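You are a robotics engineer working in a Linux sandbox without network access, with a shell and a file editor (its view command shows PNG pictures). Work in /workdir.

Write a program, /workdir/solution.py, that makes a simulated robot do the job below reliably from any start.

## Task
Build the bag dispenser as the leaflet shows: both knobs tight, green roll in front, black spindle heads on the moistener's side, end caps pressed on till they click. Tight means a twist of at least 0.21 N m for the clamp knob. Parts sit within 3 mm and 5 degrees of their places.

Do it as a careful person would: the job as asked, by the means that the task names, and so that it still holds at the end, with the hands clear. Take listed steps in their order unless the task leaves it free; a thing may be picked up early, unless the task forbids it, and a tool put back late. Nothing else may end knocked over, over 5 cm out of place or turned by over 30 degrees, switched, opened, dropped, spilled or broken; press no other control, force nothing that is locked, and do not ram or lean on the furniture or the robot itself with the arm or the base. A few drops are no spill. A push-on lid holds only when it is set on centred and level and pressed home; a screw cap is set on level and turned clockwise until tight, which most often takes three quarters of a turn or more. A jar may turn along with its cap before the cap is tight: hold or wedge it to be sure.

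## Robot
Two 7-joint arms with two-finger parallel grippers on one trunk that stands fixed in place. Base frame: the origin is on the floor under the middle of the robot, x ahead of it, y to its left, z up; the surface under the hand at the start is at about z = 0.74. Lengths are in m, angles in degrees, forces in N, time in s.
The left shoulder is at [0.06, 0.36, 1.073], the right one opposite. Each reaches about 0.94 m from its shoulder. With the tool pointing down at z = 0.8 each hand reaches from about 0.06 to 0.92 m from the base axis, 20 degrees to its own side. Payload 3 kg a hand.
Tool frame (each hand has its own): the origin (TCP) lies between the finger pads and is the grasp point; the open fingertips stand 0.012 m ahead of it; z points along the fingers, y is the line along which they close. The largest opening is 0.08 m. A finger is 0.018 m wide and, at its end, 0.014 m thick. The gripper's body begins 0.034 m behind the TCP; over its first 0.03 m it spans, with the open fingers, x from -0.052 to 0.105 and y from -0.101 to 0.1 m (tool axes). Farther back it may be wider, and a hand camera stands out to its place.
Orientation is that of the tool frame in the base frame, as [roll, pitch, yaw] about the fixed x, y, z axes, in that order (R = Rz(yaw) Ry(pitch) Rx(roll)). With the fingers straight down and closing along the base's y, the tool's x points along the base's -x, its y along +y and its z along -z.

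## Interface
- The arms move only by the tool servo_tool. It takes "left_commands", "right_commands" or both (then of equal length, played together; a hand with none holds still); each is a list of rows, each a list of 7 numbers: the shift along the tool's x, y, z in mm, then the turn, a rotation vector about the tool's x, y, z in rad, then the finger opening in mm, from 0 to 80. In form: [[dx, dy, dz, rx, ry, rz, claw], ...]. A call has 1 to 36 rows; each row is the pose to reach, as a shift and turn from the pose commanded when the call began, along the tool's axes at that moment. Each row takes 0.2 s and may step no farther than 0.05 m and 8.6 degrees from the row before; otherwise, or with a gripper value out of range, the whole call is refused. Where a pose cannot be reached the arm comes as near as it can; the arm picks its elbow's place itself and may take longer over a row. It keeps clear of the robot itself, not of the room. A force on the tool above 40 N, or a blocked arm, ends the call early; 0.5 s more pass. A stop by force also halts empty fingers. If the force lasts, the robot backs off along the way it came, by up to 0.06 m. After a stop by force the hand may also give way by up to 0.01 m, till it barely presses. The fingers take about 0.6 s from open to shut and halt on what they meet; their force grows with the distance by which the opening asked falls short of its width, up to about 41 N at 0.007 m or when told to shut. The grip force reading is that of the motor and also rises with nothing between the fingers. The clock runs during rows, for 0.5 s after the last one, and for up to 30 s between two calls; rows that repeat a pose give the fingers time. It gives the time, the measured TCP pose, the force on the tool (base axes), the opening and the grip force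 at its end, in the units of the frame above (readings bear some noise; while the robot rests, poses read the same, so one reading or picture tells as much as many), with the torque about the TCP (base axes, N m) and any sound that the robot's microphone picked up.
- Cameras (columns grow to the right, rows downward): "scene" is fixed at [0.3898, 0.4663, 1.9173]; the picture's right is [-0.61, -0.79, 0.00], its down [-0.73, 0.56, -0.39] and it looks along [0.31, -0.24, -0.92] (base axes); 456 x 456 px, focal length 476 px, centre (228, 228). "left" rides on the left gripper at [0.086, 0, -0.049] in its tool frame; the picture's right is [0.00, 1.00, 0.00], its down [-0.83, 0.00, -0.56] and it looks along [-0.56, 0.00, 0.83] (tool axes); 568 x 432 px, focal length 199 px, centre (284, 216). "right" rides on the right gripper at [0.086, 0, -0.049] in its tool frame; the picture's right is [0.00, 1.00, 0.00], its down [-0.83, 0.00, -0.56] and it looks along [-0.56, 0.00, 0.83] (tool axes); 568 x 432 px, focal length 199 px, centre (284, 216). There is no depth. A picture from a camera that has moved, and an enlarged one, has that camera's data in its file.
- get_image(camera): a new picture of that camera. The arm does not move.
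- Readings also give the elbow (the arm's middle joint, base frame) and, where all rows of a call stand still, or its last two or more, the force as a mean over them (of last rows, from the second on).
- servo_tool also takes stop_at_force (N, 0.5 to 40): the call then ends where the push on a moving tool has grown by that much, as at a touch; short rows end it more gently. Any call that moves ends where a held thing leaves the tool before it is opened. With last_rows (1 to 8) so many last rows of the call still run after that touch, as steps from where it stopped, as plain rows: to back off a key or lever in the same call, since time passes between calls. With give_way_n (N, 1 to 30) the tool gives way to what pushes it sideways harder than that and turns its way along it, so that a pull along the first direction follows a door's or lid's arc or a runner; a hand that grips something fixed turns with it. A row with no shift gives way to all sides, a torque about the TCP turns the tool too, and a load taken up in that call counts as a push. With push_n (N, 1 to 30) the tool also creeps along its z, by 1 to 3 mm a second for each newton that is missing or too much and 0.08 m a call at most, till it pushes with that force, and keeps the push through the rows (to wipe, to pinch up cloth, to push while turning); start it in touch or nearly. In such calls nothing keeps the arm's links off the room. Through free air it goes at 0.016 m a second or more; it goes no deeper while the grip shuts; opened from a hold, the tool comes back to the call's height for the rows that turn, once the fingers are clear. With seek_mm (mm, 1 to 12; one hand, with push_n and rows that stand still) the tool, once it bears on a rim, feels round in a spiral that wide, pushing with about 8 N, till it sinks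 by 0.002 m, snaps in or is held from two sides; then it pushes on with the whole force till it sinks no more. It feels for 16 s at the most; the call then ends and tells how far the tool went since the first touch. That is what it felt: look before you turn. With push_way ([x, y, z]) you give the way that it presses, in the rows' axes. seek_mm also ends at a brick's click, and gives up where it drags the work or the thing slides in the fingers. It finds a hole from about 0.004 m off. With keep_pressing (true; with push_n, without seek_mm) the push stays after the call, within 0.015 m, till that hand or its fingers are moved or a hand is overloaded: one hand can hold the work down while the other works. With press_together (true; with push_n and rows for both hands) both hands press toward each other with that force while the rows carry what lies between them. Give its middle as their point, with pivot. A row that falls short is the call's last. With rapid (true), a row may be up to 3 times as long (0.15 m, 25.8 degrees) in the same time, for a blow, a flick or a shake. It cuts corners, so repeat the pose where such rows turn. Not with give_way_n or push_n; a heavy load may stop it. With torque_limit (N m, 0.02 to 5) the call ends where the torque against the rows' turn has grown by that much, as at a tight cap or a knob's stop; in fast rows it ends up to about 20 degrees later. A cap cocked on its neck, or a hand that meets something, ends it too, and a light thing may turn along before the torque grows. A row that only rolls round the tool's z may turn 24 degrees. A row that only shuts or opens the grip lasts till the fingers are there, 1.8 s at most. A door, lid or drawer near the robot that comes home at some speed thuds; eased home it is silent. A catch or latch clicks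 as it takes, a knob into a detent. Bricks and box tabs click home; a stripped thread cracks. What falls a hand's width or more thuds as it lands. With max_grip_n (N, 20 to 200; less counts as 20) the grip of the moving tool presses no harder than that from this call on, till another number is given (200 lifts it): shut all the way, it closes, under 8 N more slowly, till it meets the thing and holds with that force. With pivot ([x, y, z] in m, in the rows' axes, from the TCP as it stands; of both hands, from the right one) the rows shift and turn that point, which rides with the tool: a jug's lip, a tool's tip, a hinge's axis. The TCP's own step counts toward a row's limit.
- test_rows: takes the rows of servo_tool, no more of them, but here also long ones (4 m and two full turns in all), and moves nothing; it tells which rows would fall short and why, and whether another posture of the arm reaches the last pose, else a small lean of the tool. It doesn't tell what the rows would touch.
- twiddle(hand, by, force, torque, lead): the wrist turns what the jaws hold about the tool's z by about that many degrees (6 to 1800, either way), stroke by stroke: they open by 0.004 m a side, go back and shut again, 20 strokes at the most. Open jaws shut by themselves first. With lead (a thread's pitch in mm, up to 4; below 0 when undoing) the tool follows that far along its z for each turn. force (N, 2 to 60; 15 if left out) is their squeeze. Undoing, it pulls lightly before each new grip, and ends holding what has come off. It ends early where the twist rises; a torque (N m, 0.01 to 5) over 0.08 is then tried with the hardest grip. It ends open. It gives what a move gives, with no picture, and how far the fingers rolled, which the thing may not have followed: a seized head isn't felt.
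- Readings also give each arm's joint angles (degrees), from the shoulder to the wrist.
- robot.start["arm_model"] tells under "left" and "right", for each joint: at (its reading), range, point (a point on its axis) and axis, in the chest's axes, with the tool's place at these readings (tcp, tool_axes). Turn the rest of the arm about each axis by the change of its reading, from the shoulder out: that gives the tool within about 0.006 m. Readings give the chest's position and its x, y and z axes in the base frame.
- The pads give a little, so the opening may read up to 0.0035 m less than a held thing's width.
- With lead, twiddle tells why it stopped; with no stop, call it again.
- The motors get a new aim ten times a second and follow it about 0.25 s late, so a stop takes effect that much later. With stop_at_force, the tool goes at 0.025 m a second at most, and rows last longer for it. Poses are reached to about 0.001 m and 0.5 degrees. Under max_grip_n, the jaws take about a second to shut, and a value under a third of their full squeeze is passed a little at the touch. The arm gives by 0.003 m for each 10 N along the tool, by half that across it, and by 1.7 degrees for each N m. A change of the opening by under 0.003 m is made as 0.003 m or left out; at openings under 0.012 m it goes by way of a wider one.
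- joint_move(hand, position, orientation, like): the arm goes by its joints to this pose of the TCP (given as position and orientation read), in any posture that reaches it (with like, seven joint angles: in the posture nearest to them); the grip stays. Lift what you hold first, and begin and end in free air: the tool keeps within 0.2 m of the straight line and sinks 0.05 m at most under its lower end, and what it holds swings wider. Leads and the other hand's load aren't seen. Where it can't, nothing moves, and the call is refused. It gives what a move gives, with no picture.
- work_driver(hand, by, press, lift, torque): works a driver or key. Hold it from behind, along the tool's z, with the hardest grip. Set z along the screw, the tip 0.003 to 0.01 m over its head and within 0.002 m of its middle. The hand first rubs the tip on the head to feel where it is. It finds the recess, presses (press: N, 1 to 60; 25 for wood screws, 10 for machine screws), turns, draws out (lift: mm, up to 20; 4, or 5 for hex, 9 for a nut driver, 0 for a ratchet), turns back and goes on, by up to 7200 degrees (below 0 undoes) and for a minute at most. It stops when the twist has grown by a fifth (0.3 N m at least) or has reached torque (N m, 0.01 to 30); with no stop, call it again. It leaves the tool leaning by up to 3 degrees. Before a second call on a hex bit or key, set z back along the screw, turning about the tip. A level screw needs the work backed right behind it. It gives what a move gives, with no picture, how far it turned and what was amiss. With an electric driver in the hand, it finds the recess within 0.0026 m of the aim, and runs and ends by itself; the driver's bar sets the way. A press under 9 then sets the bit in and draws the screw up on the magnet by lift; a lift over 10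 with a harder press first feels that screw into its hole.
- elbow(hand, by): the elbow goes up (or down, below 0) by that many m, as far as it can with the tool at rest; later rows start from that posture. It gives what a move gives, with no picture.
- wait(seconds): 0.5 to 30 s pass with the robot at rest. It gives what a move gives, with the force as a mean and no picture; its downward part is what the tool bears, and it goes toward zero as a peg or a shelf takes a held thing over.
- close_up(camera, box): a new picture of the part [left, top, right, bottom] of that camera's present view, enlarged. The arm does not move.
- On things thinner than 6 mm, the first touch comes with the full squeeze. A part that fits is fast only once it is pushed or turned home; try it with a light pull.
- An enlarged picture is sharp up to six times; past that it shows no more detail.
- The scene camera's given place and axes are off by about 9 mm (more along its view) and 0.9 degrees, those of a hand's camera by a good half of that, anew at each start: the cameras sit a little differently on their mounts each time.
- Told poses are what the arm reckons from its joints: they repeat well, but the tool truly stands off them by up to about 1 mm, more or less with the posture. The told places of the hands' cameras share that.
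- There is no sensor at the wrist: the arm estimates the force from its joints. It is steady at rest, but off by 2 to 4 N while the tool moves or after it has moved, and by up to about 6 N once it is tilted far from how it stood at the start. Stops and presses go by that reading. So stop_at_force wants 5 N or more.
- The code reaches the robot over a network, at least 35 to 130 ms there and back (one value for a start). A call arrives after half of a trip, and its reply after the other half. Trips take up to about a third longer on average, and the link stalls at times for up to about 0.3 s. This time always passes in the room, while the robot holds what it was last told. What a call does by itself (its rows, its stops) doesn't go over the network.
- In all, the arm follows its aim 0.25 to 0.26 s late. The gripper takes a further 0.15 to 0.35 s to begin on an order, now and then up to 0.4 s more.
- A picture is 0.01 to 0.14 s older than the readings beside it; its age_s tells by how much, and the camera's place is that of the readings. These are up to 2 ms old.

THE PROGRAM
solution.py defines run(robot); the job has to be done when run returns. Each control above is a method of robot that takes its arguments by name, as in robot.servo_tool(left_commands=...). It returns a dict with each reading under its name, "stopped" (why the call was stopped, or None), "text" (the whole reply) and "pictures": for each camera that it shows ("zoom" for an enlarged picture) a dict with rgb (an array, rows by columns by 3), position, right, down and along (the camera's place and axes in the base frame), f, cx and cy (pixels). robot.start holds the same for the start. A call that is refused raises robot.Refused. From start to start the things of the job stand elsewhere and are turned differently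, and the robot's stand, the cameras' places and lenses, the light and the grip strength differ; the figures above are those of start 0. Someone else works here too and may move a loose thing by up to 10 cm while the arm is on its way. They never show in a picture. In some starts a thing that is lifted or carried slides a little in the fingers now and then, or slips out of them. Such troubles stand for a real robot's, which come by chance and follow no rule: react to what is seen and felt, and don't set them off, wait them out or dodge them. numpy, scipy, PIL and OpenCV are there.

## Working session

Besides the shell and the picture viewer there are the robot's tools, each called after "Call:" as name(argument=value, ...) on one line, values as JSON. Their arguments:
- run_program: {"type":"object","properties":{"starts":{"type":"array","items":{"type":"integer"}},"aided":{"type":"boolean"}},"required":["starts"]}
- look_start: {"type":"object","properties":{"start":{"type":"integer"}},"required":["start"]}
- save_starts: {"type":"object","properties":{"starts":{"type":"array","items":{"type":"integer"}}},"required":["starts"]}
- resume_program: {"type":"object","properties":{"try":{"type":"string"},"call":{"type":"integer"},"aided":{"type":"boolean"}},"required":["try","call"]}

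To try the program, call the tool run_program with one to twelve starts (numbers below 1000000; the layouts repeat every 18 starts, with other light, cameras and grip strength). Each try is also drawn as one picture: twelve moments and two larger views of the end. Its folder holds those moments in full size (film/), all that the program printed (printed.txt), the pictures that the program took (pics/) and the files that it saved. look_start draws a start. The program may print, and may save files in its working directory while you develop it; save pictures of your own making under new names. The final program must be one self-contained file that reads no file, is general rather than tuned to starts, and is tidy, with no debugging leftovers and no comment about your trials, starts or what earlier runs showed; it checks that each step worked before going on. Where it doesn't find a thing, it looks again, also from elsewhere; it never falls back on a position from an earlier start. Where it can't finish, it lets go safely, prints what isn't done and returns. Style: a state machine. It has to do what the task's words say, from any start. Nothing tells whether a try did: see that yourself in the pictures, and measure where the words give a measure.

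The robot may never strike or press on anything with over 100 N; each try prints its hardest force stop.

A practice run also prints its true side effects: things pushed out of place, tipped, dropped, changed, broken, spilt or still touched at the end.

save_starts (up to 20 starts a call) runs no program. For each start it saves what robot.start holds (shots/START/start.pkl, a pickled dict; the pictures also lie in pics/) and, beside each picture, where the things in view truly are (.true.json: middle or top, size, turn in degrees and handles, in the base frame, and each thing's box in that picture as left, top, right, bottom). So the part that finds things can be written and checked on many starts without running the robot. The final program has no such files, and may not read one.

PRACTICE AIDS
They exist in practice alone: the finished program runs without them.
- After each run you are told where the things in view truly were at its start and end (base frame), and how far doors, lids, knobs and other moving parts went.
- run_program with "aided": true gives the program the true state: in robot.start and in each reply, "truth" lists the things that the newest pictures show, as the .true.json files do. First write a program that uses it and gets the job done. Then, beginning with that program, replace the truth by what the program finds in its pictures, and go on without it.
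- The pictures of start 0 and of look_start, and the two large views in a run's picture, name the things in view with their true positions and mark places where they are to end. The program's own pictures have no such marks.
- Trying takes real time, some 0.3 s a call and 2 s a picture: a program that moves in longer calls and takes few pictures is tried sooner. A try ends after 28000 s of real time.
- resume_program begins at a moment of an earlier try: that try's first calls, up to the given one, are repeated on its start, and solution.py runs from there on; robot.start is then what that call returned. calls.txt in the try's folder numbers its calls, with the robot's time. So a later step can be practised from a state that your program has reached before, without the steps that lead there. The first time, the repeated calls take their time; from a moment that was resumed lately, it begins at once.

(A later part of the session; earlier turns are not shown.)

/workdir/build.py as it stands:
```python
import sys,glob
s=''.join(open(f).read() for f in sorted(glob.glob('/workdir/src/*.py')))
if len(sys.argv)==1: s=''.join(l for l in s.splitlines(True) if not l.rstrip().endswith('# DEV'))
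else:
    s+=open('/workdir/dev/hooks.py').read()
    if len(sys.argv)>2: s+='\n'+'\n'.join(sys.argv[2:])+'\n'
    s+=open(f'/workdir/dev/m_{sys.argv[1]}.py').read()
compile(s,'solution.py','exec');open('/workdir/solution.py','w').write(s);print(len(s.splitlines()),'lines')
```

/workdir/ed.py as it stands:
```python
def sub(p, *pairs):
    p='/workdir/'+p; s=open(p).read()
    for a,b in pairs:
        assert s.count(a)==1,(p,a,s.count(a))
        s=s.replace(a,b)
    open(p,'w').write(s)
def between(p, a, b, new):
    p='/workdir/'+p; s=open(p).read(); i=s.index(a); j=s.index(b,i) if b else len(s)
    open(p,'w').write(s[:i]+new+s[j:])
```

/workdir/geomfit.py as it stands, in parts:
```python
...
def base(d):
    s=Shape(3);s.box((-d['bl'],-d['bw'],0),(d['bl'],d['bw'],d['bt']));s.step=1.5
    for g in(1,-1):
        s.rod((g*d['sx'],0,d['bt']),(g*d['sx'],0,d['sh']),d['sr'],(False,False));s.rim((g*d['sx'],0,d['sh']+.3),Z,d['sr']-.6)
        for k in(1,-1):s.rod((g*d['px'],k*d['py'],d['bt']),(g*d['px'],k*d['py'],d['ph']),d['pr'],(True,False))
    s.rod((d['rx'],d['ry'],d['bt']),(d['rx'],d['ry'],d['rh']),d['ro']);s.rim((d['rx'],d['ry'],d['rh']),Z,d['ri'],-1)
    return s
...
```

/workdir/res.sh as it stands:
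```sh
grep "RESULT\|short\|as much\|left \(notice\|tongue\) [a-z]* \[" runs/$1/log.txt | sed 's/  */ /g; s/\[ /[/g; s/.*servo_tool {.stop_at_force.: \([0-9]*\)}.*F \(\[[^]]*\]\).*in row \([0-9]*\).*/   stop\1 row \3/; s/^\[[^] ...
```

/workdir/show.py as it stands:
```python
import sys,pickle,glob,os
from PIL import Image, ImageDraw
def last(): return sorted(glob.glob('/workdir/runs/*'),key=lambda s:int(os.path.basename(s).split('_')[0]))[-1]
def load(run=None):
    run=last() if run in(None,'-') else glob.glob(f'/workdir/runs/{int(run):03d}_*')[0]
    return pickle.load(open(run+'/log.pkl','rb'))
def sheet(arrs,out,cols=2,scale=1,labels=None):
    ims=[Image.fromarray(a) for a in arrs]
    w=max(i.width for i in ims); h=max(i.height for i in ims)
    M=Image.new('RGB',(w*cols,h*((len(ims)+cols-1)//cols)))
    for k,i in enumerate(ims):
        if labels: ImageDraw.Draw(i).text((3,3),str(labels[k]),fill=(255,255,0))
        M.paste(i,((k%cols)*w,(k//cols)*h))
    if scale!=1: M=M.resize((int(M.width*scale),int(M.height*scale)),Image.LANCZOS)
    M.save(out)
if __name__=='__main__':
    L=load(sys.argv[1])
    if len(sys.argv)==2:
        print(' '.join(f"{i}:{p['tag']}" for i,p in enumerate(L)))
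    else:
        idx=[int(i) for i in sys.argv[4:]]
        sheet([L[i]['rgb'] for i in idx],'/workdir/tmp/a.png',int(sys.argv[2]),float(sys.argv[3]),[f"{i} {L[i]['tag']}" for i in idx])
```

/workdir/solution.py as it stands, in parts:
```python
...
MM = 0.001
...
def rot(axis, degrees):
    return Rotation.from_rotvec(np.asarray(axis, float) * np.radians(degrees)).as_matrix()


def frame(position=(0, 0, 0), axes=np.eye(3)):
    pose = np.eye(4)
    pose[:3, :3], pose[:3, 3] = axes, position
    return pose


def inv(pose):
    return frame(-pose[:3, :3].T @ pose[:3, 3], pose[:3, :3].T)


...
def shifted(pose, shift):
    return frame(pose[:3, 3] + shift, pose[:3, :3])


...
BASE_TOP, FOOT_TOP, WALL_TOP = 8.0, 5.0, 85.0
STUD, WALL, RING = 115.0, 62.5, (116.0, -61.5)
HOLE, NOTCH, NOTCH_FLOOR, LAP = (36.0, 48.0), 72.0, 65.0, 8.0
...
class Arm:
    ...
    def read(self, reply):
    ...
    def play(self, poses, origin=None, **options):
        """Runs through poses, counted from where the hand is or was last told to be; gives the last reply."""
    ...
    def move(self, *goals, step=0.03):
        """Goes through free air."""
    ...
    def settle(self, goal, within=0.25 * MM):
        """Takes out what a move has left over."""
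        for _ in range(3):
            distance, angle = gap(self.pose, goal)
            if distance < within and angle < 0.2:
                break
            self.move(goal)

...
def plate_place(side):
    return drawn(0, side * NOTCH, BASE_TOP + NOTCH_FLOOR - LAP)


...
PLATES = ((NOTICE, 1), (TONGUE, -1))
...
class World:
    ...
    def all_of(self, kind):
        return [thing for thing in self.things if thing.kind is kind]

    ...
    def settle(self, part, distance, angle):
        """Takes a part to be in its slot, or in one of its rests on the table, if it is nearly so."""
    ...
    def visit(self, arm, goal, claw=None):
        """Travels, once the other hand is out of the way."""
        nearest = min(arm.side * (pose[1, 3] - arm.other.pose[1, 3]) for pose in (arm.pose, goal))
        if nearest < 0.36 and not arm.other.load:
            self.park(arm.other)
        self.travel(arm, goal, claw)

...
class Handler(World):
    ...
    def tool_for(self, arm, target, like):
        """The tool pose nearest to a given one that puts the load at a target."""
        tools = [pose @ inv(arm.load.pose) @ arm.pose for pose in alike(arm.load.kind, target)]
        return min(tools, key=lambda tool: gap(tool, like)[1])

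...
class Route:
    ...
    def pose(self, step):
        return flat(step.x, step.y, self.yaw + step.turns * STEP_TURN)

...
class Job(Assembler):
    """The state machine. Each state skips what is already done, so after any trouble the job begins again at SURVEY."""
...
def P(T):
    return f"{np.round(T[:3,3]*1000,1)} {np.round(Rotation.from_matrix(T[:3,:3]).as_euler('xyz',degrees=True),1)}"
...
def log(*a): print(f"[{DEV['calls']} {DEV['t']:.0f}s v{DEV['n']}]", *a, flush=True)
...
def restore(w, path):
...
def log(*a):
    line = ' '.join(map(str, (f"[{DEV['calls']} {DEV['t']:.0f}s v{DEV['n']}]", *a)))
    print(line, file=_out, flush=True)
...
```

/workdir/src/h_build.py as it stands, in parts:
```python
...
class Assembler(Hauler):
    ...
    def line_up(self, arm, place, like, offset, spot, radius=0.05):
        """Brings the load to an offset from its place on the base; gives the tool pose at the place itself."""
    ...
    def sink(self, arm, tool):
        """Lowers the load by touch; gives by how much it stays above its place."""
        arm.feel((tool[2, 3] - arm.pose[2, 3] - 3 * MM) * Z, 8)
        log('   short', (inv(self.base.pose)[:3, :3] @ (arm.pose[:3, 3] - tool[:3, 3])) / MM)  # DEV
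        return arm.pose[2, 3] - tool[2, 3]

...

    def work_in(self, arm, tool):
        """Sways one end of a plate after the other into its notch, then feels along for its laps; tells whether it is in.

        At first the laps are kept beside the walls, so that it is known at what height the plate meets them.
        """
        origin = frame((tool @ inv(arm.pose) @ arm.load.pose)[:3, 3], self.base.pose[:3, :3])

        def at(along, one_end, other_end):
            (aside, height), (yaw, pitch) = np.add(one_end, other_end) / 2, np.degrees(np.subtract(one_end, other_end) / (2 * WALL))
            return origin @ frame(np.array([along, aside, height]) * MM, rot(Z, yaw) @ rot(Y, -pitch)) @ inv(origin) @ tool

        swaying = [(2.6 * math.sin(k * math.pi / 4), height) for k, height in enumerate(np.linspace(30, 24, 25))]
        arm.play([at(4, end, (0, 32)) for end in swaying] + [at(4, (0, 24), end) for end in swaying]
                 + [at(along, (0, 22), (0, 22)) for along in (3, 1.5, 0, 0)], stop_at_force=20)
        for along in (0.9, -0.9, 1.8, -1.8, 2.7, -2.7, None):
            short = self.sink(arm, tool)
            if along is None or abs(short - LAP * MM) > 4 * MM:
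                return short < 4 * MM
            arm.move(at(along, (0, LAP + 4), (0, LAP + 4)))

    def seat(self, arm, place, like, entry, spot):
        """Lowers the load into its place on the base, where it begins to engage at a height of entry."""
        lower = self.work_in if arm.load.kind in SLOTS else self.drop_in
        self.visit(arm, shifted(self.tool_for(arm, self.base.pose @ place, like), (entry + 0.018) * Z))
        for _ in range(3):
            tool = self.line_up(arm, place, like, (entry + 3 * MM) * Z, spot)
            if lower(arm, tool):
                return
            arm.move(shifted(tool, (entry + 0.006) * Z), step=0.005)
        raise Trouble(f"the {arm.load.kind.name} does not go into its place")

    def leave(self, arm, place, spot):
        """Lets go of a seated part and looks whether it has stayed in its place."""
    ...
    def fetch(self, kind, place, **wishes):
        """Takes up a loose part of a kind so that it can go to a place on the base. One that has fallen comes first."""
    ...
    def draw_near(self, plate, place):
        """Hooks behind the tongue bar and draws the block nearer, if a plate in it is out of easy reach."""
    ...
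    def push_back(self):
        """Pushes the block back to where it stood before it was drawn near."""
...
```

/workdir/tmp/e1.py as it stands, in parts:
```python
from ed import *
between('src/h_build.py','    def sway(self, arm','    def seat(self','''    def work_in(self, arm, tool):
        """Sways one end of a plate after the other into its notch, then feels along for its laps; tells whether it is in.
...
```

```bash
cd /workdir && cat > tmp/e.py <<'EOF'
from ed import *
between('src/h_build.py', '    def work_in(self, arm, tool):', '    def seat(self', '''    def work_in(self, arm, tool):
        """Sways one end of a plate after the other into its notch and lowers it; tells whether it is in."""
        origin = frame((tool @ inv(arm.pose) @ arm.load.pose)[:3, 3], self.base.pose[:3, :3])

        def at(one_end, other_end):
            (aside, height), (yaw, pitch) = np.add(one_end, other_end) / 2, np.degrees(np.subtract(one_end, other_end) / (2 * WALL))
            return origin @ frame(np.array([0, aside, height]) * MM, rot(Z, yaw) @ rot(Y, -pitch)) @ inv(origin) @ tool

        rim = WALL_TOP - NOTCH_FLOOR
        swaying = [(3 * math.sin(k * math.pi / 4), rim + height) for k, height in enumerate(np.linspace(2, -3, 33))]
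        waiting, caught = (0, rim + 4), (0, rim - 4)
        lowering = [at((0, rim + height), (0, rim + height)) for height in (9, 7, 5, 4)]
        if arm.play(lowering + [at(end, waiting) for end in swaying] + [at(caught, end) for end in swaying], stop_at_force=14)["stopped"]:
            return False
        arm.move(at(caught, caught))
        return self.sink(arm, tool) < 4 * MM

''')
EOF
PYTHONPATH=. python3 tmp/e.py && cat > dev/m_x.py <<'EOF'
def run(robot):
    w = Job(robot); restore(w, '/workdir/runs/048_start100/s/923.pkl')
    for a in w.arms: a.read(robot.start)
    for kind, side in PLATES:
        place = plate_place(side)
        w.draw_near(w.all_of(kind)[0], place)
        _, plan = w.fetch(kind, place); arm = plan.arm
        spot = math.copysign(WALL, plan.place[:3, 0] @ w.base.pose[:3, 0]), side * NOTCH, 90
        w.visit(arm, shifted(w.tool_for(arm, w.base.pose @ place, plan.place), 0.046 * Z))
        for bias in ((0, 0, 0), (1.5, 0, 0), (0, 0, .7), (0, 0, -.7), (0, 1.5, 0), (-1.2, -.8, .5), (0, 0, 1.3), (0, 0, -1.3), (0, -2, 0), (0, 0, 0)):
            tool = w.line_up(arm, place, plan.place, 0.031 * Z, spot)
            tool = frame(tool[:3, 3] + w.base.pose[:3, :3] @ (bias[0], bias[1], 0) * MM, rot(Z, bias[2]) @ tool[:3, :3])
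            arm.move(shifted(tool, 0.031 * Z), step=.008); arm.settle(shifted(tool, 0.031 * Z))
            ok = w.work_in(arm, tool); log('RESULT', kind.name, bias, ok, P(inv(arm.pose) @ arm.load.pose))
            arm.move(shifted(arm.pose, (tool[2, 3] + 0.03 - arm.pose[2, 3]) * Z), shifted(tool, 0.034 * Z), step=0.005)
        w.seat(arm, place, plan.place, .028, spot); w.leave(arm, place, spot)
    w.push_back()
EOF
python3 build.py x && sed -n '/def work_in/,/def seat/p' solution.py
```

```text
2429 lines
    def work_in(self, arm, tool):
        """Sways one end of a plate after the other into its notch and lowers it; tells whether it is in."""
        origin = frame((tool @ inv(arm.pose) @ arm.load.pose)[:3, 3], self.base.pose[:3, :3])

        def at(one_end, other_end):
            (aside, height), (yaw, pitch) = np.add(one_end, other_end) / 2, np.degrees(np.subtract(one_end, other_end) / (2 * WALL))
            return origin @ frame(np.array([0, aside, height]) * MM, rot(Z, yaw) @ rot(Y, -pitch)) @ inv(origin) @ tool

        rim = WALL_TOP - NOTCH_FLOOR
        swaying = [(3 * math.sin(k * math.pi / 4), rim + height) for k, height in enumerate(np.linspace(2, -3, 33))]
        waiting, caught = (0, rim + 4), (0, rim - 4)
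        lowering = [at((0, rim + height), (0, rim + height)) for height in (9, 7, 5, 4)]
        if arm.play(lowering + [at(end, waiting) for end in swaying] + [at(caught, end) for end in swaying], stop_at_force=14)["stopped"]:
            return False
        arm.move(at(caught, caught))
        return self.sink(arm, tool) < 4 * MM

    def seat(self, arm, place, like, entry, spot):
```

Call:
resume_program(try="048_start100", call=923)

```text
start 100: the program ran to its end; ended at 2833 s after 488 calls; force stops 0; side effects: none; picture: runs/052_start100/film.png
truly, at the start (base frame, m): dispenser base middle [0.799, 0.043, 0.754], turned -17.0 degrees; dispenser cheek middle [0.894, -0.164, 0.782], turned -85.0 degrees; dispenser cheek middle [0.975, 0.287, 0.782], turned 2.0 degrees; green produce roll middle [0.646, 0.321, 0.765], turned -171.0 degrees; roll spindle middle [0.621, -0.359, 0.766], turned -156.0 degrees; red produce roll middle [0.725, 0.28, 0.765], turned -176.0 degrees; roll spindle middle [0.677, -0.338, 0.766], turned -156.0 degrees; tongue bar middle [0.81, 0.456, 0.771], turned -90.0 degrees; notice plate middle [0.866, 0.456, 0.785], turned -90.0 degrees; finger moistener middle [0.817, -0.351, 0.756], turned 139.0 degrees; clamp knob middle [0.643, -0.154, 0.755], turned -120.0 degrees; clamp knob middle [0.718, -0.153, 0.755], turned -79.0 degrees; end cap middle [0.629, 0.435, 0.751], turned -146.0 degrees; end cap middle [0.736, 0.476, 0.751], turned 143.0 degrees; spindle rest middle [0.644, -0.337, 0.754], turned -69.0 degrees; plate block middle [0.838, 0.456, 0.75], turned -90.0 degrees
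truly, at the end (base frame, m): dispenser base middle [0.651, 0.079, 0.754], turned -88.0 degrees; dispenser cheek middle [0.655, -0.011, 0.79], turned -88.0 degrees; dispenser cheek middle [0.648, 0.171, 0.79], turned 92.0 degrees; green produce roll middle [0.615, 0.079, 0.792], turned -177.0 degrees; roll spindle middle [0.615, 0.076, 0.795], turned -178.0 degrees; red produce roll middle [0.687, 0.08, 0.792], turned -178.0 degrees; roll spindle middle [0.688, 0.078, 0.795], turned -178.0 degrees; tongue bar middle [0.579, 0.077, 0.828], turned -88.0 degrees; notice plate middle [0.724, 0.083, 0.842], turned -88.0 degrees; finger moistener middle [0.817, -0.351, 0.756], turned 139.0 degrees; clamp knob middle [0.656, -0.036, 0.768], turned -122.0 degrees; clamp knob middle [0.647, 0.194, 0.768], turned 8.0 degrees; end cap middle [0.684, 0.157, 0.795], turned 2.0 degrees; end cap middle [0.612, 0.155, 0.795], turned -178.0 degrees; plate block middle [0.837, 0.456, 0.75], turned -90.0 degrees; bread bag roll middle [0.674, -0.687, 0.762], turned 0.0 degrees
```

```bash
cd /workdir && bash res.sh 052_start100
```

```text
 [0.47 0.44 1.27] RESULT notice plate (0, 0, 0) True [-0.3 -0.2 65.1] [179.8 0.3 -179.9]
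 [-0.29 0.36 1.29] RESULT notice plate (1.5, 0, 0) True [-0.2 -0.2 65.2] [179.8 0.2 -179.9]
 [0.32 0.44 1.32] RESULT notice plate (0, 0, 0.7) True [-0.1 -0.2 65.4] [179.8 0.1 -179.9]
 [0.09 0.1 1.45] RESULT notice plate (0, 0, -0.7) True [-0.1 -0.2 65.6] [179.8 0.1 -179.9]
 [0.49 -0.29 1.61] RESULT notice plate (0, 1.5, 0) True [-0.1 -0.2 65.8] [179.8 0.3 -179.9]
 [0.99 0.4 0.87] RESULT notice plate (-1.2, -0.8, 0.5) True [-0.2 -0.2 66.1] [179.8 0.3 -179.9]
 [0.24 -0.13 1.04] RESULT notice plate (0, 0, 1.3) True [-0.6 -0.2 66.5] [179.8 0.6 -179.9]
 [-0.21 0.09 1.18] RESULT notice plate (0, 0, -1.3) True [-1.2 -0.2 66.6] [179.8 0.9 -179.9]
 [-0.06 0.92 0.85] RESULT notice plate (0, -2, 0) True [-0.6 -0.2 67. ] [179.8 0.5 -179.9]
 [0.55 0.38 0.64] RESULT notice plate (0, 0, 0) True [-0.6 -0.1 67. ] [179.9 0.5 -179.9]
 [0.06 0.73 1.11] left notice plate [0.06 0.18 0.55] [0.22 0.38 0.4 ] RESULT tongue bar (0, 0, 0) True [-1. 0.3 27.4] [-180. 0.3 179.8]
 [-0.31 -0.1 1. ] RESULT tongue bar (1.5, 0, 0) True [-1.2 0.3 27.5] [180. 0.4 179.8]
 [0.01 0.17 0.62] RESULT tongue bar (0, 0, 0.7) True [-1.1 0.2 27.5] [179.9 0.4 179.8]
 [0.15 1.04 0.52] RESULT tongue bar (0, 0, -0.7) True [-1.2 0.1 27.6] [179.8 0.4 179.9]
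 [0.42 -0.44 0.45] RESULT tongue bar (0, 1.5, 0) True [-1.3 0.2 27.6] [180. 0.3 179.8]
 [0.69 0.87 0.25] RESULT tongue bar (-1.2, -0.8, 0.5) True [-1.3 0.2 27.7] [179.8 0.4 179.8]
 [0.76 0.61 0.56] RESULT tongue bar (0, 0, 1.3) True [-1.4 0.2 27.8] [-179.9 0.5 180. ]
 [0.53 1.17 0.18] RESULT tongue bar (0, 0, -1.3) True [-1.5 0.2 27.9] [180. 0.7 180. ]
 [-0.68 1.94 3.93] RESULT tongue bar (0, -2, 0) True [-1.6 0.2 27.8] [179.9 0.7 179.8]
 [0.49 0.41 0.69] RESULT tongue bar (0, 0, 0) True [-1.7 0.2 27.9] [180. 0.7 179.9]
 [0.48 0.5 0.61] left tongue bar [0.38 -0.31 -0.21] 
```

```bash
cd /workdir && sed -i 's/        return self.sink(arm, tool) < 4 \* MM/        return self.sink(arm, tool) < (LAP - 3) * MM/' src/h_build.py && python3 build.py full && python3 kin.py 0 2>&1 | tail -3; cat src/i_job.py
```

```text
2412 lines
0 OK  9s sim 678 hauls 13 takes 14 {'end': 1} {} set()


# ---------------------------------------------------------------- the job

class State(enum.Enum):
    SURVEY = "find all the parts"
    BASE = "turn the base toward the robot"
    CHEEKS = "set the cheeks on the base"
    KNOBS = "screw both knobs tight"
    ROLLS = "hang the rolls on their spindles"
    CAPS = "press the end caps on"
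    PLATES = "set the notice plate and the tongue bar in their notches"
    MOISTENER = "put the moistener in its ring"
    INSPECT = "check the finished dispenser"
    RECOVER = "clear the hands"
    GIVE_UP = "stop safely"
    END = "end"


STEPS = list(State)[1:list(State).index(State.INSPECT) + 1]
PATIENCE, MOST_HAULS = 8, 30
SHARPNESS = (1, 1, 0.6)  # from above, heights are measured less well than places


class Job(Assembler):
    """The state machine. Each state skips what is already done, so after any trouble the job begins again at SURVEY."""

    def __init__(self, robot):
        super().__init__(robot)
        self.setbacks = collections.Counter()
        self.step, self.hauls = STEPS[0], 0

    def run(self):
        state = State.SURVEY
        while state is not State.END:
            self.step = state if state in STEPS else self.step
            log('STATE', state.name)  # DEV
            try:
                state = getattr(self, "on_" + state.name.lower())()
            except Exception as trouble:
                print(f"While trying to {state.value}: {trouble}.")
                if not isinstance(trouble, Trouble): import traceback; log('CRASH', traceback.format_exc())  # DEV
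                log('TROUBLE', state.name, trouble)  # DEV
                self.setbacks[state] += 1
                state = State.RECOVER if self.setbacks[state] < PATIENCE else State.GIVE_UP
            if self.base: snap(self, state.name)  # DEV

    def on_survey(self):
        views = self.tour(0.04 * (0, 1, -1)[self.setbacks[State.SURVEY] % 3])
        missing = self.retake_stock(views) if self.base else self.take_stock(views)
        report(self)  # DEV
        if missing:
            raise Trouble("not found: " + ", ".join(kind.name for kind in missing))
        return State.BASE

    def on_base(self):
        if self.base.riders or self.square_base():
            return State.CHEEKS
        self.hauls += 1
        return State.BASE if self.hauls < MOST_HAULS else State.GIVE_UP

    def on_cheeks(self):
        for side in (1, -1):
            if not self.fitted(CHEEK, cheek_place(side)):
                self.fit_cheek(side)
        return State.KNOBS

    def on_knobs(self):
        for side in (1, -1):
            knob = self.fitted(KNOB, knob_place(side)) or self.start_knob(side)
            if not knob.fast:
                self.tighten(knob, side)
                knob.fast = True
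        return State.ROLLS

    def on_rolls(self):
        for kind, y in ROLLS:
            if not self.fitted(kind, roll_place(y)):
                self.hang_roll(kind, y)
        return State.CAPS

    def on_caps(self):
        for _, y in ROLLS:
            cap = self.fitted(CAP, cap_place(y)) or self.set_cap(y)
            if not cap.fast:
                self.press_cap(cap, y)
                cap.fast = True
        if not self.fitted(NOTICE, plate_place(1)):
            for kind, y in ROLLS:
                self.centre_roll(self.fitted(kind, roll_place(y)), y)
        return State.PLATES

    def on_plates(self):
        for kind, side in PLATES:
            if not self.fitted(kind, plate_place(side)):
                self.draw_near(self.all_of(kind)[0], plate_place(side))
                self.fit_plate(kind, side)
        self.push_back()
        return State.MOISTENER

    def on_moistener(self):
        if not self.fitted(MOISTENER, MOISTENER_PLACE):
            self.fit_moistener()
        return State.INSPECT

    def on_inspect(self):
        """Looks at the dispenser from both ends and measures every part against the base."""
        views = []
        for side in (1, -1):
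            arm = self.hand_for(side)
            self.visit(arm, self.base.pose @ posture(np.array([side * 90, 0, 190]) * MM, 90 + 90 * side), 80)
            views.append(arm.look())
            self.park(arm)
        fit([self.base], views, self.things, ROUGH[2:] + FINE[2:], AS_SEEN)
        for kind, place in PLACES:
            part = self.fitted(kind, place)
            fit([part], views, self.things, ROUGH[2:] + FINE[2:], ASTRAY)
            miss = np.linalg.norm(self.offset(part, place) * SHARPNESS)
            log('   final', part.kind.name, round(part.support, 2), self.offset(part, place) / MM)  # DEV
            part.pose = self.base.pose @ place
            if part.support < SURE or miss > 3 * MM:
                raise Lost(part)
        print("The dispenser is built.")
        return State.END

    def clear_hands(self):
        for arm in sorted(self.arms, key=lambda arm: arm.load is not None):
            if arm.load:
                self.unload(arm)
            elif arm.pose[2, 3] < TABLE + 0.16:
                self.release(arm)
            self.park(arm)

    def on_recover(self):
        self.clear_hands()
        return State.SURVEY

    def on_give_up(self):
        print("Not done: " + "; ".join(step.value for step in STEPS[STEPS.index(self.step):]) + ".")
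        try:
            self.clear_hands()
        except Trouble as trouble:
            print(f"The hands could not be cleared: {trouble}.")
        return State.END


def run(robot):
    Job(robot).run()
```

Call:
run_program(starts=[108,111,112,113,114,115])

```text
start 108: the program ran to its end; ended at 2209 s after 1012 calls; force stops 0; side effects: none; picture: runs/053_start108/film.png
truly, at the start (base frame, m): dispenser base middle [0.756, 0.109, 0.754], turned -5.0 degrees; dispenser cheek middle [0.857, -0.126, 0.782], turned -49.0 degrees; dispenser cheek middle [0.913, 0.34, 0.782], turned 88.0 degrees; green produce roll middle [0.632, 0.389, 0.765], turned -177.0 degrees; roll spindle middle [0.664, -0.306, 0.766], turned -178.0 degrees; red produce roll middle [0.717, 0.39, 0.765], turned -164.0 degrees; roll spindle middle [0.724, -0.306, 0.766], turned -178.0 degrees; tongue bar middle [0.9, 0.507, 0.771], turned -102.0 degrees; notice plate middle [0.954, 0.496, 0.785], turned -102.0 degrees; finger moistener middle [0.816, -0.339, 0.756], turned -91.0 degrees; clamp knob middle [0.651, -0.091, 0.755], turned -1.0 degrees; clamp knob middle [0.704, -0.175, 0.755], turned -112.0 degrees; end cap middle [0.601, 0.556, 0.751], turned -156.0 degrees; end cap middle [0.823, 0.528, 0.751], turned -178.0 degrees; spindle rest middle [0.694, -0.294, 0.754], turned -90.0 degrees; plate block middle [0.927, 0.501, 0.75], turned -102.0 degrees
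truly, at the end (base frame, m): dispenser base middle [0.665, 0.091, 0.754], turned -91.0 degrees; dispenser cheek middle [0.663, 0.0, 0.79], turned -91.0 degrees; dispenser cheek middle [0.668, 0.182, 0.79], turned 88.0 degrees; green produce roll middle [0.629, 0.09, 0.792], turned 179.0 degrees; roll spindle middle [0.629, 0.09, 0.795], turned 179.0 degrees; red produce roll middle [0.701, 0.087, 0.792], turned 179.0 degrees; tongue bar middle [0.593, 0.093, 0.828], turned -91.0 degrees; notice plate middle [0.737, 0.089, 0.842], turned -91.0 degrees; finger moistener middle [0.6, -0.024, 0.764], turned -77.0 degrees; clamp knob middle [0.662, -0.024, 0.768], turned -20.0 degrees; clamp knob middle [0.668, 0.206, 0.768], turned -161.0 degrees; end cap middle [0.703, 0.166, 0.795], turned -1.0 degrees; end cap middle [0.631, 0.169, 0.795], turned 1.0 degrees; bread bag roll middle [0.674, -0.637, 0.762], turned 0.0 degrees; snack bag roll middle [0.674, -0.712, 0.762], turned 0.0 degrees; freezer sticker box middle [0.809, -0.633, 0.77], turned -87.0 degrees
While trying to set the cheeks on the base: the cheek is not where it was thought to be.
While trying to set the cheeks on the base: the cheek has slipped in the fingers.
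While trying to hang the rolls on their spindles: the red roll has slipped in the fingers.
While trying to hang the rolls on their spindles: the green roll is not where it was thought to be.
While trying to hang the rolls on their spindles: the green roll has slipped in the fingers.
While trying to press the end caps on: the end cap has slipped in the fingers.
solution.py:2245: UserWarning: Gimbal lock detected. Setting third angle to zero since it is not possible to uniquely determine all angles.
  report(self)  # DEV
While trying to press the end caps on: the end cap is not where it was thought to be.
While trying to press the end caps on: the end cap is not where it was thought to be.
The dispenser is built.

start 111: the program ran to its end; ended at 1587 s after 762 calls; force stops 0; side effects: none; picture: runs/053_start111/film.png
truly, at the start (base frame, m): dispenser base middle [0.769, 0.058, 0.754], turned 55.0 degrees; dispenser cheek middle [0.864, -0.235, 0.782], turned 66.0 degrees; dispenser cheek middle [0.958, 0.385, 0.782], turned -8.0 degrees; green produce roll middle [0.615, 0.345, 0.765], turned -174.0 degrees; roll spindle middle [0.645, -0.312, 0.766], turned 153.0 degrees; red produce roll middle [0.737, 0.341, 0.765], turned 178.0 degrees; roll spindle middle [0.697, -0.341, 0.766], turned 153.0 degrees; tongue bar middle [0.806, 0.438, 0.771], turned -90.0 degrees; notice plate middle [0.862, 0.438, 0.785], turned -90.0 degrees; finger moistener middle [0.862, -0.381, 0.756], turned -99.0 degrees; clamp knob middle [0.656, -0.175, 0.755], turned -83.0 degrees; clamp knob middle [0.594, -0.178, 0.755], turned -100.0 degrees; end cap middle [0.678, 0.405, 0.751], turned -165.0 degrees; end cap middle [0.634, 0.453, 0.751],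 turned -171.0 degrees; spindle rest middle [0.677, -0.316, 0.754], turned -120.0 degrees; plate block middle [0.834, 0.438, 0.75], turned -90.0 degrees
truly, at the end (base frame, m): dispenser base middle [0.67, 0.072, 0.754], turned -91.0 degrees; dispenser cheek middle [0.669, -0.019, 0.79], turned -91.0 degrees; dispenser cheek middle [0.672, 0.163, 0.79], turned 89.0 degrees; green produce roll middle [0.634, 0.07, 0.792], turned -6.0 degrees; red produce roll middle [0.706, 0.07, 0.792], turned 179.0 degrees; roll spindle middle [0.634, 0.069, 0.795], turned 179.0 degrees; tongue bar middle [0.598, 0.074, 0.828], turned -91.0 degrees; notice plate middle [0.743, 0.071, 0.842], turned -91.0 degrees; finger moistener middle [0.607, -0.043, 0.764], turned -40.0 degrees; clamp knob middle [0.669, -0.043, 0.768], turned -78.0 degrees; clamp knob middle [0.671, 0.187, 0.768], turned -96.0 degrees; end cap middle [0.707, 0.148, 0.795], turned 0.0 degrees; end cap middle [0.635, 0.148, 0.795], turned 179.0 degrees; bread bag roll middle [0.674, -0.687, 0.762], turned 0.0 degrees; spindle rest middle [0.677, -0.316, 0.754], turned -120.0 degrees; snack bag roll middle [0.674, -0.762, 0.762], turned 0.0 degrees
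The dispenser is built.

start 112: the program ran to its end; ended at 1580 s after 759 calls; force stops 0; side effects: none; picture: runs/053_start112/film.png
truly, at the start (base frame, m): dispenser base middle [0.757, 0.093, 0.754], turned 148.0 degrees; dispenser cheek middle [0.856, -0.126, 0.782], turned -91.0 degrees; dispenser cheek middle [0.884, 0.327, 0.782], turned 93.0 degrees; green produce roll middle [0.623, 0.413, 0.765], turned -149.0 degrees; roll spindle middle [0.621, -0.308, 0.766], turned -164.0 degrees; red produce roll middle [0.721, 0.38, 0.765], turned -178.0 degrees; roll spindle middle [0.679, -0.293, 0.766], turned -164.0 degrees; tongue bar middle [0.834, 0.51, 0.771], turned -126.0 degrees; notice plate middle [0.88, 0.477, 0.785], turned -126.0 degrees; finger moistener middle [0.769, -0.212, 0.756], turned -155.0 degrees; clamp knob middle [0.591, -0.127, 0.755], turned -67.0 degrees; clamp knob middle [0.73, -0.124, 0.755], turned -134.0 degrees; end cap middle [0.661, 0.525, 0.751], turned 169.0 degrees; end cap middle [0.714, 0.504, 0.751], turned 179.0 degrees; spindle rest middle [0.647, -0.289, 0.754], turned -76.0 degrees
truly, at the end (base frame, m): dispenser base middle [0.657, 0.103, 0.754], turned -91.0 degrees; dispenser cheek middle [0.656, 0.013, 0.79], turned -91.0 degrees; dispenser cheek middle [0.659, 0.194, 0.79], turned 89.0 degrees; green produce roll middle [0.621, 0.102, 0.792], turned -1.0 degrees; roll spindle middle [0.621, 0.102, 0.795], turned -180.0 degrees; red produce roll middle [0.693, 0.102, 0.792], turned 179.0 degrees; roll spindle middle [0.693, 0.101, 0.795], turned 179.0 degrees; tongue bar middle [0.585, 0.104, 0.828], turned -91.0 degrees; notice plate middle [0.73, 0.102, 0.842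], turned -91.0 degrees; finger moistener middle [0.593, -0.011, 0.764], turned -154.0 degrees; clamp knob middle [0.66, 0.218, 0.768], turned -69.0 degrees; clamp knob middle [0.655, -0.012, 0.768], turned -138.0 degrees; end cap middle [0.622, 0.181, 0.795], turned 178.0 degrees; end cap middle [0.695, 0.18, 0.795], turned 0.0 degrees; bread bag roll middle [0.674, -0.637, 0.762], turned 0.0 degrees; snack bag roll middle [0.674, -0.712, 0.762], turned 0.0 degrees
The dispenser is built.

start 113: the program ran to its end; ended at 730 s after 253 calls; force stops 0; side effects: none; picture: runs/053_start113/film.png
truly, at the start (base frame, m): dispenser base middle [0.751, -0.103, 0.754], turned -1.0 degrees; dispenser cheek middle [0.827, -0.276, 0.782], turned -87.0 degrees; dispenser cheek middle [0.917, 0.119, 0.782], turned 66.0 degrees; green produce roll middle [0.616, 0.212, 0.765], turned -167.0 degrees; roll spindle middle [0.64, -0.443, 0.766], turned -179.0 degrees; red produce roll middle [0.7, 0.262, 0.765], turned 180.0 degrees; roll spindle middle [0.7, -0.444, 0.766], turned -179.0 degrees; tongue bar middle [0.826, 0.373, 0.771], turned -83.0 degrees; notice plate middle [0.881, 0.38, 0.785], turned -83.0 degrees; finger moistener middle [0.839, -0.388, 0.756], turned 65.0 degrees; clamp knob middle [0.623, -0.264, 0.755], turned 82.0 degrees; clamp knob middle [0.7, -0.23, 0.755], turned -100.0 degrees; end cap middle [0.604, 0.357, 0.751], turned 166.0 degrees; end cap middle [0.764, 0.413, 0.751], turned -170.0 degrees; spindle rest middle [0.671, -0.432, 0.754], turned -92.0 degrees
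truly, at the end (base frame, m): dispenser base middle [0.647, -0.037, 0.754], turned -91.0 degrees; dispenser cheek middle [0.645, -0.127, 0.79], turned -91.0 degrees; dispenser cheek middle [1.007, 0.096, 0.782], turned 67.0 degrees; green produce roll middle [0.616, 0.212, 0.765], turned -167.0 degrees; roll spindle middle [0.64, -0.443, 0.766], turned -179.0 degrees; red produce roll middle [0.7, 0.262, 0.765], turned 180.0 degrees; roll spindle middle [0.7, -0.444, 0.766], turned -179.0 degrees; tongue bar middle [0.826, 0.373, 0.771], turned -83.0 degrees; notice plate middle [0.881, 0.38, 0.785], turned -83.0 degrees; finger moistener middle [0.839, -0.388, 0.756], turned 65.0 degrees; clamp knob middle [0.623, -0.264, 0.755], turned 82.0 degrees; clamp knob middle [0.7, -0.23, 0.755], turned -100.0 degrees; end cap middle [0.604, 0.357, 0.751], turned 166.0 degrees; end cap middle [0.764, 0.413, 0.751], turned -170.0 degrees; spindle rest middle [0.671, -0.432, 0.754], turned -92.0 degrees; figure one tile middle [0.682, 0.729, 0.78], turned -90.0 degrees
While trying to set the cheeks on the base: the cheek is not where it was thought to be.
While trying to set the cheeks on the base: there is no place to which a hand can bring the cheek.
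While trying to set the cheeks on the base: there is no place to which a hand can bring the cheek.
While trying to set the cheeks on the base: there is no place to which a hand can bring the cheek.
While trying to set the cheeks on the base: there is no place to which a hand can bring the cheek.
While trying to set the cheeks on the base: there is no place to which a hand can bring the cheek.
While trying to set the cheeks on the base: there is no place to which a hand can bring the cheek.
While trying to set the cheeks on the base: there is no place to which a hand can bring the cheek.
Not done: set the cheeks on the base; screw both knobs tight; hang the rolls on their spindles; press the end caps on; set the notice plate and the tongue bar in their notches; put the moistener in its ring; check the finished dispenser.

start 114: the program ran to its end; ended at 1813 s after 833 calls; force stops 0; side effects: none; picture: runs/053_start114/film.png
truly, at the start (base frame, m): dispenser base middle [0.697, 0.053, 0.754], turned -121.0 degrees; dispenser cheek middle [0.867, -0.202, 0.782], turned -114.0 degrees; dispenser cheek middle [0.951, 0.232, 0.782], turned -87.0 degrees; green produce roll middle [0.637, 0.306, 0.765], turned -168.0 degrees; roll spindle middle [0.623, -0.385, 0.766], turned 172.0 degrees; red produce roll middle [0.724, 0.293, 0.765], turned -180.0 degrees; roll spindle middle [0.682, -0.396, 0.766], turned 172.0 degrees; tongue bar middle [0.829, 0.416, 0.771], turned -115.0 degrees; notice plate middle [0.879, 0.392, 0.785], turned -115.0 degrees; finger moistener middle [0.852, -0.39, 0.756], turned -60.0 degrees; clamp knob middle [0.72, -0.153, 0.755], turned -61.0 degrees; clamp knob middle [0.644, -0.214, 0.755], turned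 -81.0 degrees; end cap middle [0.621, 0.427, 0.751], turned -178.0 degrees; end cap middle [0.687, 0.439, 0.751], turned -147.0 degrees; spindle rest middle [0.655, -0.379, 0.754], turned -101.0 degrees
truly, at the end (base frame, m): dispenser base middle [0.671, 0.052, 0.754], turned -90.0 degrees; dispenser cheek middle [0.671, -0.038, 0.79], turned -90.0 degrees; dispenser cheek middle [0.671, 0.143, 0.79], turned 90.0 degrees; green produce roll middle [0.635, 0.049, 0.792], turned 0.0 degrees; roll spindle middle [0.707, 0.05, 0.795], turned -1.0 degrees; red produce roll middle [0.707, 0.05, 0.792], turned 0.0 degrees; roll spindle middle [0.635, 0.049, 0.795], turned 0.0 degrees; tongue bar middle [0.788, 0.435, 0.771], turned -115.0 degrees; notice plate middle [0.838, 0.414, 0.785], turned -115.0 degrees; finger moistener middle [0.852, -0.39, 0.756], turned -60.0 degrees; clamp knob middle [0.67, -0.063, 0.768], turned -65.0 degrees; clamp knob middle [0.671, 0.167, 0.768], turned -130.0 degrees; end cap middle [0.707, 0.129, 0.795], turned 179.0 degrees; end cap middle [0.635, 0.128, 0.795], turned 0.0 degrees; plate block middle [0.816, 0.423, 0.75], turned -115.0 degrees; spindle rest middle [0.655, -0.379, 0.754], turned -101.0 degrees
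While trying to set the cheeks on the base: the cheek is not where it was thought to be.
While trying to clear the hands: the left hand did not get there: out of reach.
While trying to set the notice plate and the tongue bar in their notches: the notice plate does not go into its place.
While trying to set the notice plate and the tongue bar in their notches: the left hand did not get there: out of reach.
While trying to clear the hands: the left hand did not get there: out of reach.
While trying to set the notice plate and the tongue bar in their notches: the left hand did not get there: out of reach.
While trying to clear the hands: the left hand did not get there: out of reach.
While trying to set the notice plate and the tongue bar in their notches: the left hand did not get there: out of reach.
While trying to clear the hands: the left hand did not get there: out of reach.
While trying to set the notice plate and the tongue bar in their notches: the left hand did not get there: out of reach.
While trying to clear the hands: the left hand did not get there: out of reach.
While trying to set the notice plate and the tongue bar in their notches: the left hand did not get there: out of reach.
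While trying to clear the hands: the left hand did not get there: out of reach.
While trying to set the notice plate and the tongue bar in their notches: the left hand did not get there: out of reach.
While trying to clear the hands: the left hand did not get there: out of reach.
While trying to set the notice plate and the tongue bar in their notches: the left hand did not get there: out of reach.
Not done: set the notice plate and the tongue bar in their notches; put the moistener in its ring; check the finished dispenser.
The hands could not be cleared: the left hand did not get there: out of reach.

start 115: the program ran to its end; ended at 2034 s after 951 calls; force stops 0; side effects: none; picture: runs/053_start115/film.png
truly, at the start (base frame, m): dispenser base middle [0.731, 0.119, 0.754], turned -99.0 degrees; dispenser cheek middle [0.877, -0.107, 0.782], turned 89.0 degrees; dispenser cheek middle [0.967, 0.295, 0.782], turned -22.0 degrees; green produce roll middle [0.636, 0.418, 0.765], turned 166.0 degrees; roll spindle middle [0.653, -0.325, 0.766], turned -169.0 degrees; red produce roll middle [0.717, 0.428, 0.765], turned 179.0 degrees; roll spindle middle [0.712, -0.316, 0.766], turned -169.0 degrees; tongue bar middle [0.837, 0.518, 0.771], turned -118.0 degrees; notice plate middle [0.886, 0.491, 0.785], turned -118.0 degrees; finger moistener middle [0.819, -0.279, 0.756], turned 111.0 degrees; clamp knob middle [0.636, -0.134, 0.755], turned -101.0 degrees; clamp knob middle [0.723, -0.137, 0.755], turned -73.0 degrees; end cap middle [0.722, 0.574, 0.751], turned 158.0 degrees; end cap middle [0.595, 0.508, 0.751], turned 159.0 degrees; spindle rest middle [0.681, -0.308, 0.754], turned -82.0 degrees; plate block middle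 [0.862, 0.504, 0.75], turned -118.0 degrees
truly, at the end (base frame, m): dispenser base middle [0.701, 0.123, 0.754], turned -89.0 degrees; dispenser cheek middle [0.7, 0.214, 0.79], turned 90.0 degrees; dispenser cheek middle [0.703, 0.032, 0.79], turned -88.0 degrees; green produce roll middle [0.665, 0.118, 0.792], turned 1.0 degrees; roll spindle middle [0.665, 0.119, 0.795], turned -178.0 degrees; red produce roll middle [0.737, 0.12, 0.792], turned -179.0 degrees; roll spindle middle [0.737, 0.12, 0.795], turned -179.0 degrees; tongue bar middle [0.77, 0.556, 0.771], turned -118.0 degrees; notice plate middle [0.816, 0.533, 0.785], turned -118.0 degrees; finger moistener middle [0.819, -0.279, 0.756], turned 111.0 degrees; clamp knob middle [0.7, 0.238, 0.768], turned -102.0 degrees; clamp knob middle [0.703, 0.008, 0.768], turned -74.0 degrees; end cap middle [0.664, 0.198, 0.795], turned 180.0 degrees; end cap middle [0.736, 0.199, 0.795], turned -179.0 degrees; plate block middle [0.794, 0.543, 0.75], turned -118.0 degrees; bread bag roll middle [0.674, -0.637, 0.762], turned 0.0 degrees
While trying to press the end caps on: a cap does not go over its spindle.
While trying to set the notice plate and the tongue bar in their notches: the notice plate does not go into its place.
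While trying to set the notice plate and the tongue bar in their notches: the left hand did not get there: out of reach.
While trying to clear the hands: the left hand did not get there: out of reach.
While trying to set the notice plate and the tongue bar in their notches: the left hand did not get there: out of reach.
While trying to clear the hands: the left hand did not get there: out of reach.
While trying to set the notice plate and the tongue bar in their notches: the left hand did not get there: out of reach.
While trying to clear the hands: the left hand did not get there: out of reach.
While trying to set the notice plate and the tongue bar in their notches: the left hand did not get there: out of reach.
While trying to clear the hands: the left hand did not get there: out of reach.
While trying to set the notice plate and the tongue bar in their notches: the left hand did not get there: out of reach.
While trying to clear the hands: the left hand did not get there: out of reach.
While trying to set the notice plate and the tongue bar in their notches: the left hand did not get there: out of reach.
While trying to clear the hands: the left hand did not get there: out of reach.
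While trying to set the notice plate and the tongue bar in their notches: the left hand did not get there: out of reach.
Not done: set the notice plate and the tongue bar in their notches; put the moistener in its ring; check the finished dispenser.
The hands could not be cleared: the left hand did not get there: out of reach.
```

```bash
cd /workdir; for s in 114 115; do echo == $s; n=$(grep -n "STATE PLATES" runs/053_start$s/log.txt | head -1 | cut -d: -f1); sed -n "$n,$((n+62))p" runs/053_start$s/log.txt | grep -v "stock\|SNAP\|STATE [BCKR][AHNO]\|trials\|mount" | cut -c1-250 | sed 's/  */ /g'; done
```

```text
== 114
[540 1179s v153] STATE PLATES
[540 1179s v153] take notice plate left [866.8 364.8 813. ] [-180. -12. 65.] [742.7 21.7 869.4] [-179.7 -11.9 89.9]
[542 1184s v154] measure left notice plate 0.93 [-0.98 -0.13 0. ] [ 0. 0. -0.08]
[549 1193s v155] measure left notice plate held 0.82 [-0.65 -0.46 1.12] [-0.13 0.72 -0.02]
[552 1200s v157] sight base 0.63 [-0.67 0.74 -0.53] [-0.07 -0.01 0.08] notice plate 0.81 [1.18 0.2 0.28] [ 0.13 -0.82 0.09]
[556 1204s v159] sight base 0.66 [ 0.42 -0.08 -0.41] [-0.1 -0.03 -0. ] notice plate 0.78 [-0.14 0.04 1.18] [-0.12 0.32 0.02]
[561 1216s v159] left servo_tool {'stop_at_force': 14} [742.1 18.9 885.5] [179.8 -14.9 89.2] F [ 1.7 -1.5 -4. ] M [ 0.22 -0.03 -0.05] w 4.9 43.3 | None {}
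[562 1224s v159] left servo_tool {'stop_at_force': 14} [742.9 22. 882.8] [179.9 -12.1 90.1] F [-2.1 -1.9 -1.8] M [ 0.4 0.32 -0.53] w 4.9 44.2 | None {}
[564 1227s v159] left servo_tool {'stop_at_force': 8} [742.9 22. 878.1] [179.8 -11.8 90. ] F [-1.7 -2.6 -2. ] M [ 0.19 0.21 -0.53] w 4.9 44.2 | stopped in row 9 (left hand): the force on the tool changed by as much as was asked; the commanded
[564 1227s v159] short [ 0.44 0.04 11.07]
[567 1229s v161] sight base 0.58 [ 0.05 -0.18 -0.37] [-0.09 -0.03 -0. ] notice plate 0.78 [-0.16 0.01 2.05] [-0.24 0.24 0.09]
[573 1234s v163] sight base 0.67 [-0.35 0.39 -0.56] [-0.14 0.01 0.04] notice plate 0.77 [0.69 0.02 0.76] [-0.03 -0.61 0.01]
[579 1239s v165] sight base 0.56 [ 0.21 -0.13 -0.29] [-0.09 -0.03 -0.04] notice plate 0.82 [ 0.91 -0.14 0.17] [-0.11 -0.81 0.11]
[584 1252s v165] left servo_tool {'stop_at_force': 14} [741.4 19.8 882.5] [179.2 -15.7 89.4] F [ 1.1 -1.9 -2.9] M [ 0.06 -0.47 0.05] w 4.9 44.1 | None {}
[585 1260s v165] left servo_tool {'stop_at_force': 14} [742.3 22. 879.9] [179.6 -13.2 90.1] F [-0.1 -2.9 -2.7] M [ 0.57 0.14 -0.42] w 4.9 43.8 | None {}
[587 1263s v165] left servo_tool {'stop_at_force': 8} [742.5 23.3 870.7] [179.5 -12.7 90. ] F [-0.5 -1.6 -1. ] M [ 0.26 -0.14 -0.14] w 4.9 44.2 | stopped in row 10 (left hand): the force on the tool changed by as much as was asked; the commande
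[587 1263s v165] short [-0.55 -0.01 7.1 ]
[590 1265s v167] sight base 0.64 [ 0.24 -0.08 -0.56] [-0.09 -0.06 -0. ] notice plate 0.81 [-0.21 0.15 0.4 ] [ 0.08 0.24 -0.06]
[596 1270s v169] sight base 0.59 [-0.14 0.19 -0.49] [-0.14 -0.04 -0.05] notice plate 0.78 [0.28 0.02 0.13] [ 0.02 -0.25 0.01]
[601 1277s v169] left servo_tool {'stop_at_force': 14} [743.9 21.5 891.1] [179.5 -13.7 90.4] F [ 0.2 -0.7 -2.7] M [ 0.07 0.17 -0.13] w 4.9 43.6 | stopped in row 8 (left hand): the force on the tool changed by as much as was asked; the commande
[602 1278s v169] TROUBLE PLATES the notice plate does not go into its place
[602 1278s v169] STATE RECOVER
[604 1286s v170] measure left notice plate held 0.75 [-0.38 -0.06 -0.61] [-0.01 0.37 -0.09]
[609 1293s v170] left servo_tool {'stop_at_force': 7} [867.1 365.8 813.2] [179.9 -12.4 64.9] F [-0.5 -0.6 -0.8] M [ 0.01 -0.3 0.06] w 4.9 43.7 | stopped in row 11 (left hand): the force on the tool changed by as much as was asked; the commande
[612 1297s v171] measure left notice plate 0.79 [1.56 1.45 0. ] [0. 0. 0.23]
[613 1303s v171] STATE SURVEY
[633 1351s v181] sight base 0.80 [ 0.6 -0.4 -0.49] [0.22 0.05 0.16] red roll 0.83 [ 0.49 -0.83 -0.04] [-0. 0.22 0.1 ]
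[636 1353s v183] sight base 0.78 [ 0.09 -1.27 -0.61] [-0.42 -0.17 -0.02] green roll 0.80 [-0.29 -0.43 0.17] [ 0. -0.1 -0.27]
== 115
[630 1342s v172] STATE PLATES
[632 1348s v173] measure left plate block 0.93 [-0.03 -0.54 0. ] [0. 0. 0.02]
[632 1348s v173] slide -85.0 26 [853.7 509.2 778. ] [180. 26. 151.8]
[636 1358s v174] measure left plate block 0.63 [-0.59 4.99 0. ] [0. 0. 0.19]
[636 1358s v174] take notice plate left [820.5 527.8 813. ] [180. 0. 62.] [774. 123.9 869.4] [-179.4 0.5 90.8]
[638 1362s v175] measure left notice plate 0.81 [-0.82 -0.32 0. ] [0. 0. 0.02]
[645 1372s v176] measure left notice plate held 0.77 [ 0.69 -0.26 1.13] [ 0.03 -0.14 -0.01]
[648 1380s v178] sight base 0.72 [-0.83 1.52 0.78] [-0.03 0.05 -0.16] notice plate 0.75 [-0.17 -0.23 1.05] [-0.1 0.12 -0.17]
[654 1385s v180] sight base 0.55 [-0.38 0.16 0.8 ] [0.01 0.05 0.11] notice plate 0.76 [0.05 0.01 0.02] [ 0.03 -0.08 0. ]
[659 1399s v180] left servo_tool {'stop_at_force': 14} [773.2 121.3 889.2] [179.7 -3. 90.1] F [-1.2 0.3 -0.2] M [-0.01 -0.05 0.24] w 5.1 34.9 | None {}
[660 1406s v180] left servo_tool {'stop_at_force': 14} [773.8 123.6 885.1] [179.9 -0.5 91.3] F [-2.9 0.2 1.1] M [-0.11 0.15 -0.36] w 5.1 35.0 | None {}
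[662 1410s v180] left servo_tool {'stop_at_force': 8} [774. 123.7 876.2] [-179.9 -0.1 91.1] F [-3.2 -1.2 3.1] M [-0.02 0.36 -0.1 ] w 5.1 34.6 | stopped in row 9 (left hand): the force on the tool changed by as much as was asked; the comman
[662 1410s v180] short [ 0.46 -0.65 7.59]
[665 1412s v182] sight base 0.45 [ 0.23 -0.59 0.62] [0.07 0.06 0.09] notice plate 0.77 [-0.46 -0.37 -0.2 ] [-0.31 0.45 0.02]
[671 1417s v184] sight base 0.62 [0.05 0.57 0.72] [ 0.01 0.06 -0.07] notice plate 0.76 [0.02 0.33 0.02] [ 0.27 -0.01 -0.01]
[676 1430s v184] left servo_tool {'stop_at_force': 14} [773.3 120.8 889.8] [179.7 -2.6 90.3] F [ 1.9 1.8 -0.9] M [0.03 0.14 0.27] w 5.1 35.1 | None {}
[677 1438s v184] left servo_tool {'stop_at_force': 14} [773.6 123.5 885.1] [180. 0.1 91.5] F [-0.8 0.1 0.2] M [ 0.01 0.08 -0.26] w 5.1 35.2 | None {}
[679 1441s v184] left servo_tool {'stop_at_force': 8} [773.9 124.1 876.8] [-179.8 0.4 91.1] F [-1.6 -0.5 2.1] M [ 0.07 -0.05 0.21] w 5.1 35.2 | stopped in row 9 (left hand): the force on the tool changed by as much as was asked; the comman
[679 1441s v184] short [-0.17 -0.74 8.1 ]
[682 1443s v186] sight base 0.44 [ 0.13 -0.41 0.48] [0.09 0.07 0.04] notice plate 0.74 [-0.14 -0.36 -0.21] [-0.3 0.1 0.02]
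[688 1448s v188] sight base 0.64 [-0.17 0.53 0.68] [0.03 0.06 0.04] notice plate 0.74 [-0.03 0.36 -0.04] [ 0.29 0.03 -0.01]
[693 1462s v188] left servo_tool {'stop_at_force': 14} [773.9 120.4 889.6] [-179.9 -2.9 90. ] F [ 0.4 -0.3 0.3] M [-0.03 0.24 0.29] w 5.1 34.8 | None {}
[694 1469s v188] left servo_tool {'stop_at_force': 14} [774.1 123. 885.2] [-179.9 -0.3 91.4] F [-2.9 -0.6 0.3] M [ 0.05 0.22 -0.3 ] w 5.1 35.1 | None {}
[696 1473s v188] left servo_tool {'stop_at_force': 8} [774.4 124.1 876.8] [-179.9 0.4 91. ] F [-2.4 -0.6 1.7] M [-0.19 0.36 -0.17] w 5.1 34.9 | stopped in row 10 (left hand): the force on the tool changed by as much as was asked; the comma
[696 1473s v188] short [-0.05 -0.29 7.85]
[697 1475s v188] TROUBLE PLATES the notice plate does not go into its place
[697 1475s v188] STATE RECOVER
[700 1484s v189] measure left notice plate held 0.81 [-0.23 0.09 -0.65] [-0.04 0.24 0.14]
[705 1490s v189] left servo_tool {'stop_at_force': 7} [821.4 528.5 825. ] [-179.8 0.6 62.4] F [ 0.9 -0.1 1.8] M [0.04 0.12 0.09] w 5.1 35.0 | stopped in row 5 (left hand): the force on the tool changed by as much as was asked; the commanded
[708 1493s v190] measure left notice plate 0.83 [-0.72 -2.72 0. ] [ 0. 0. -0.09]
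[709 1500s v190] STATE SURVEY
```

```bash
cd /workdir && python3 off.py 53.115 2 1.5 178 179 182 183
```

```text
(no output)
```

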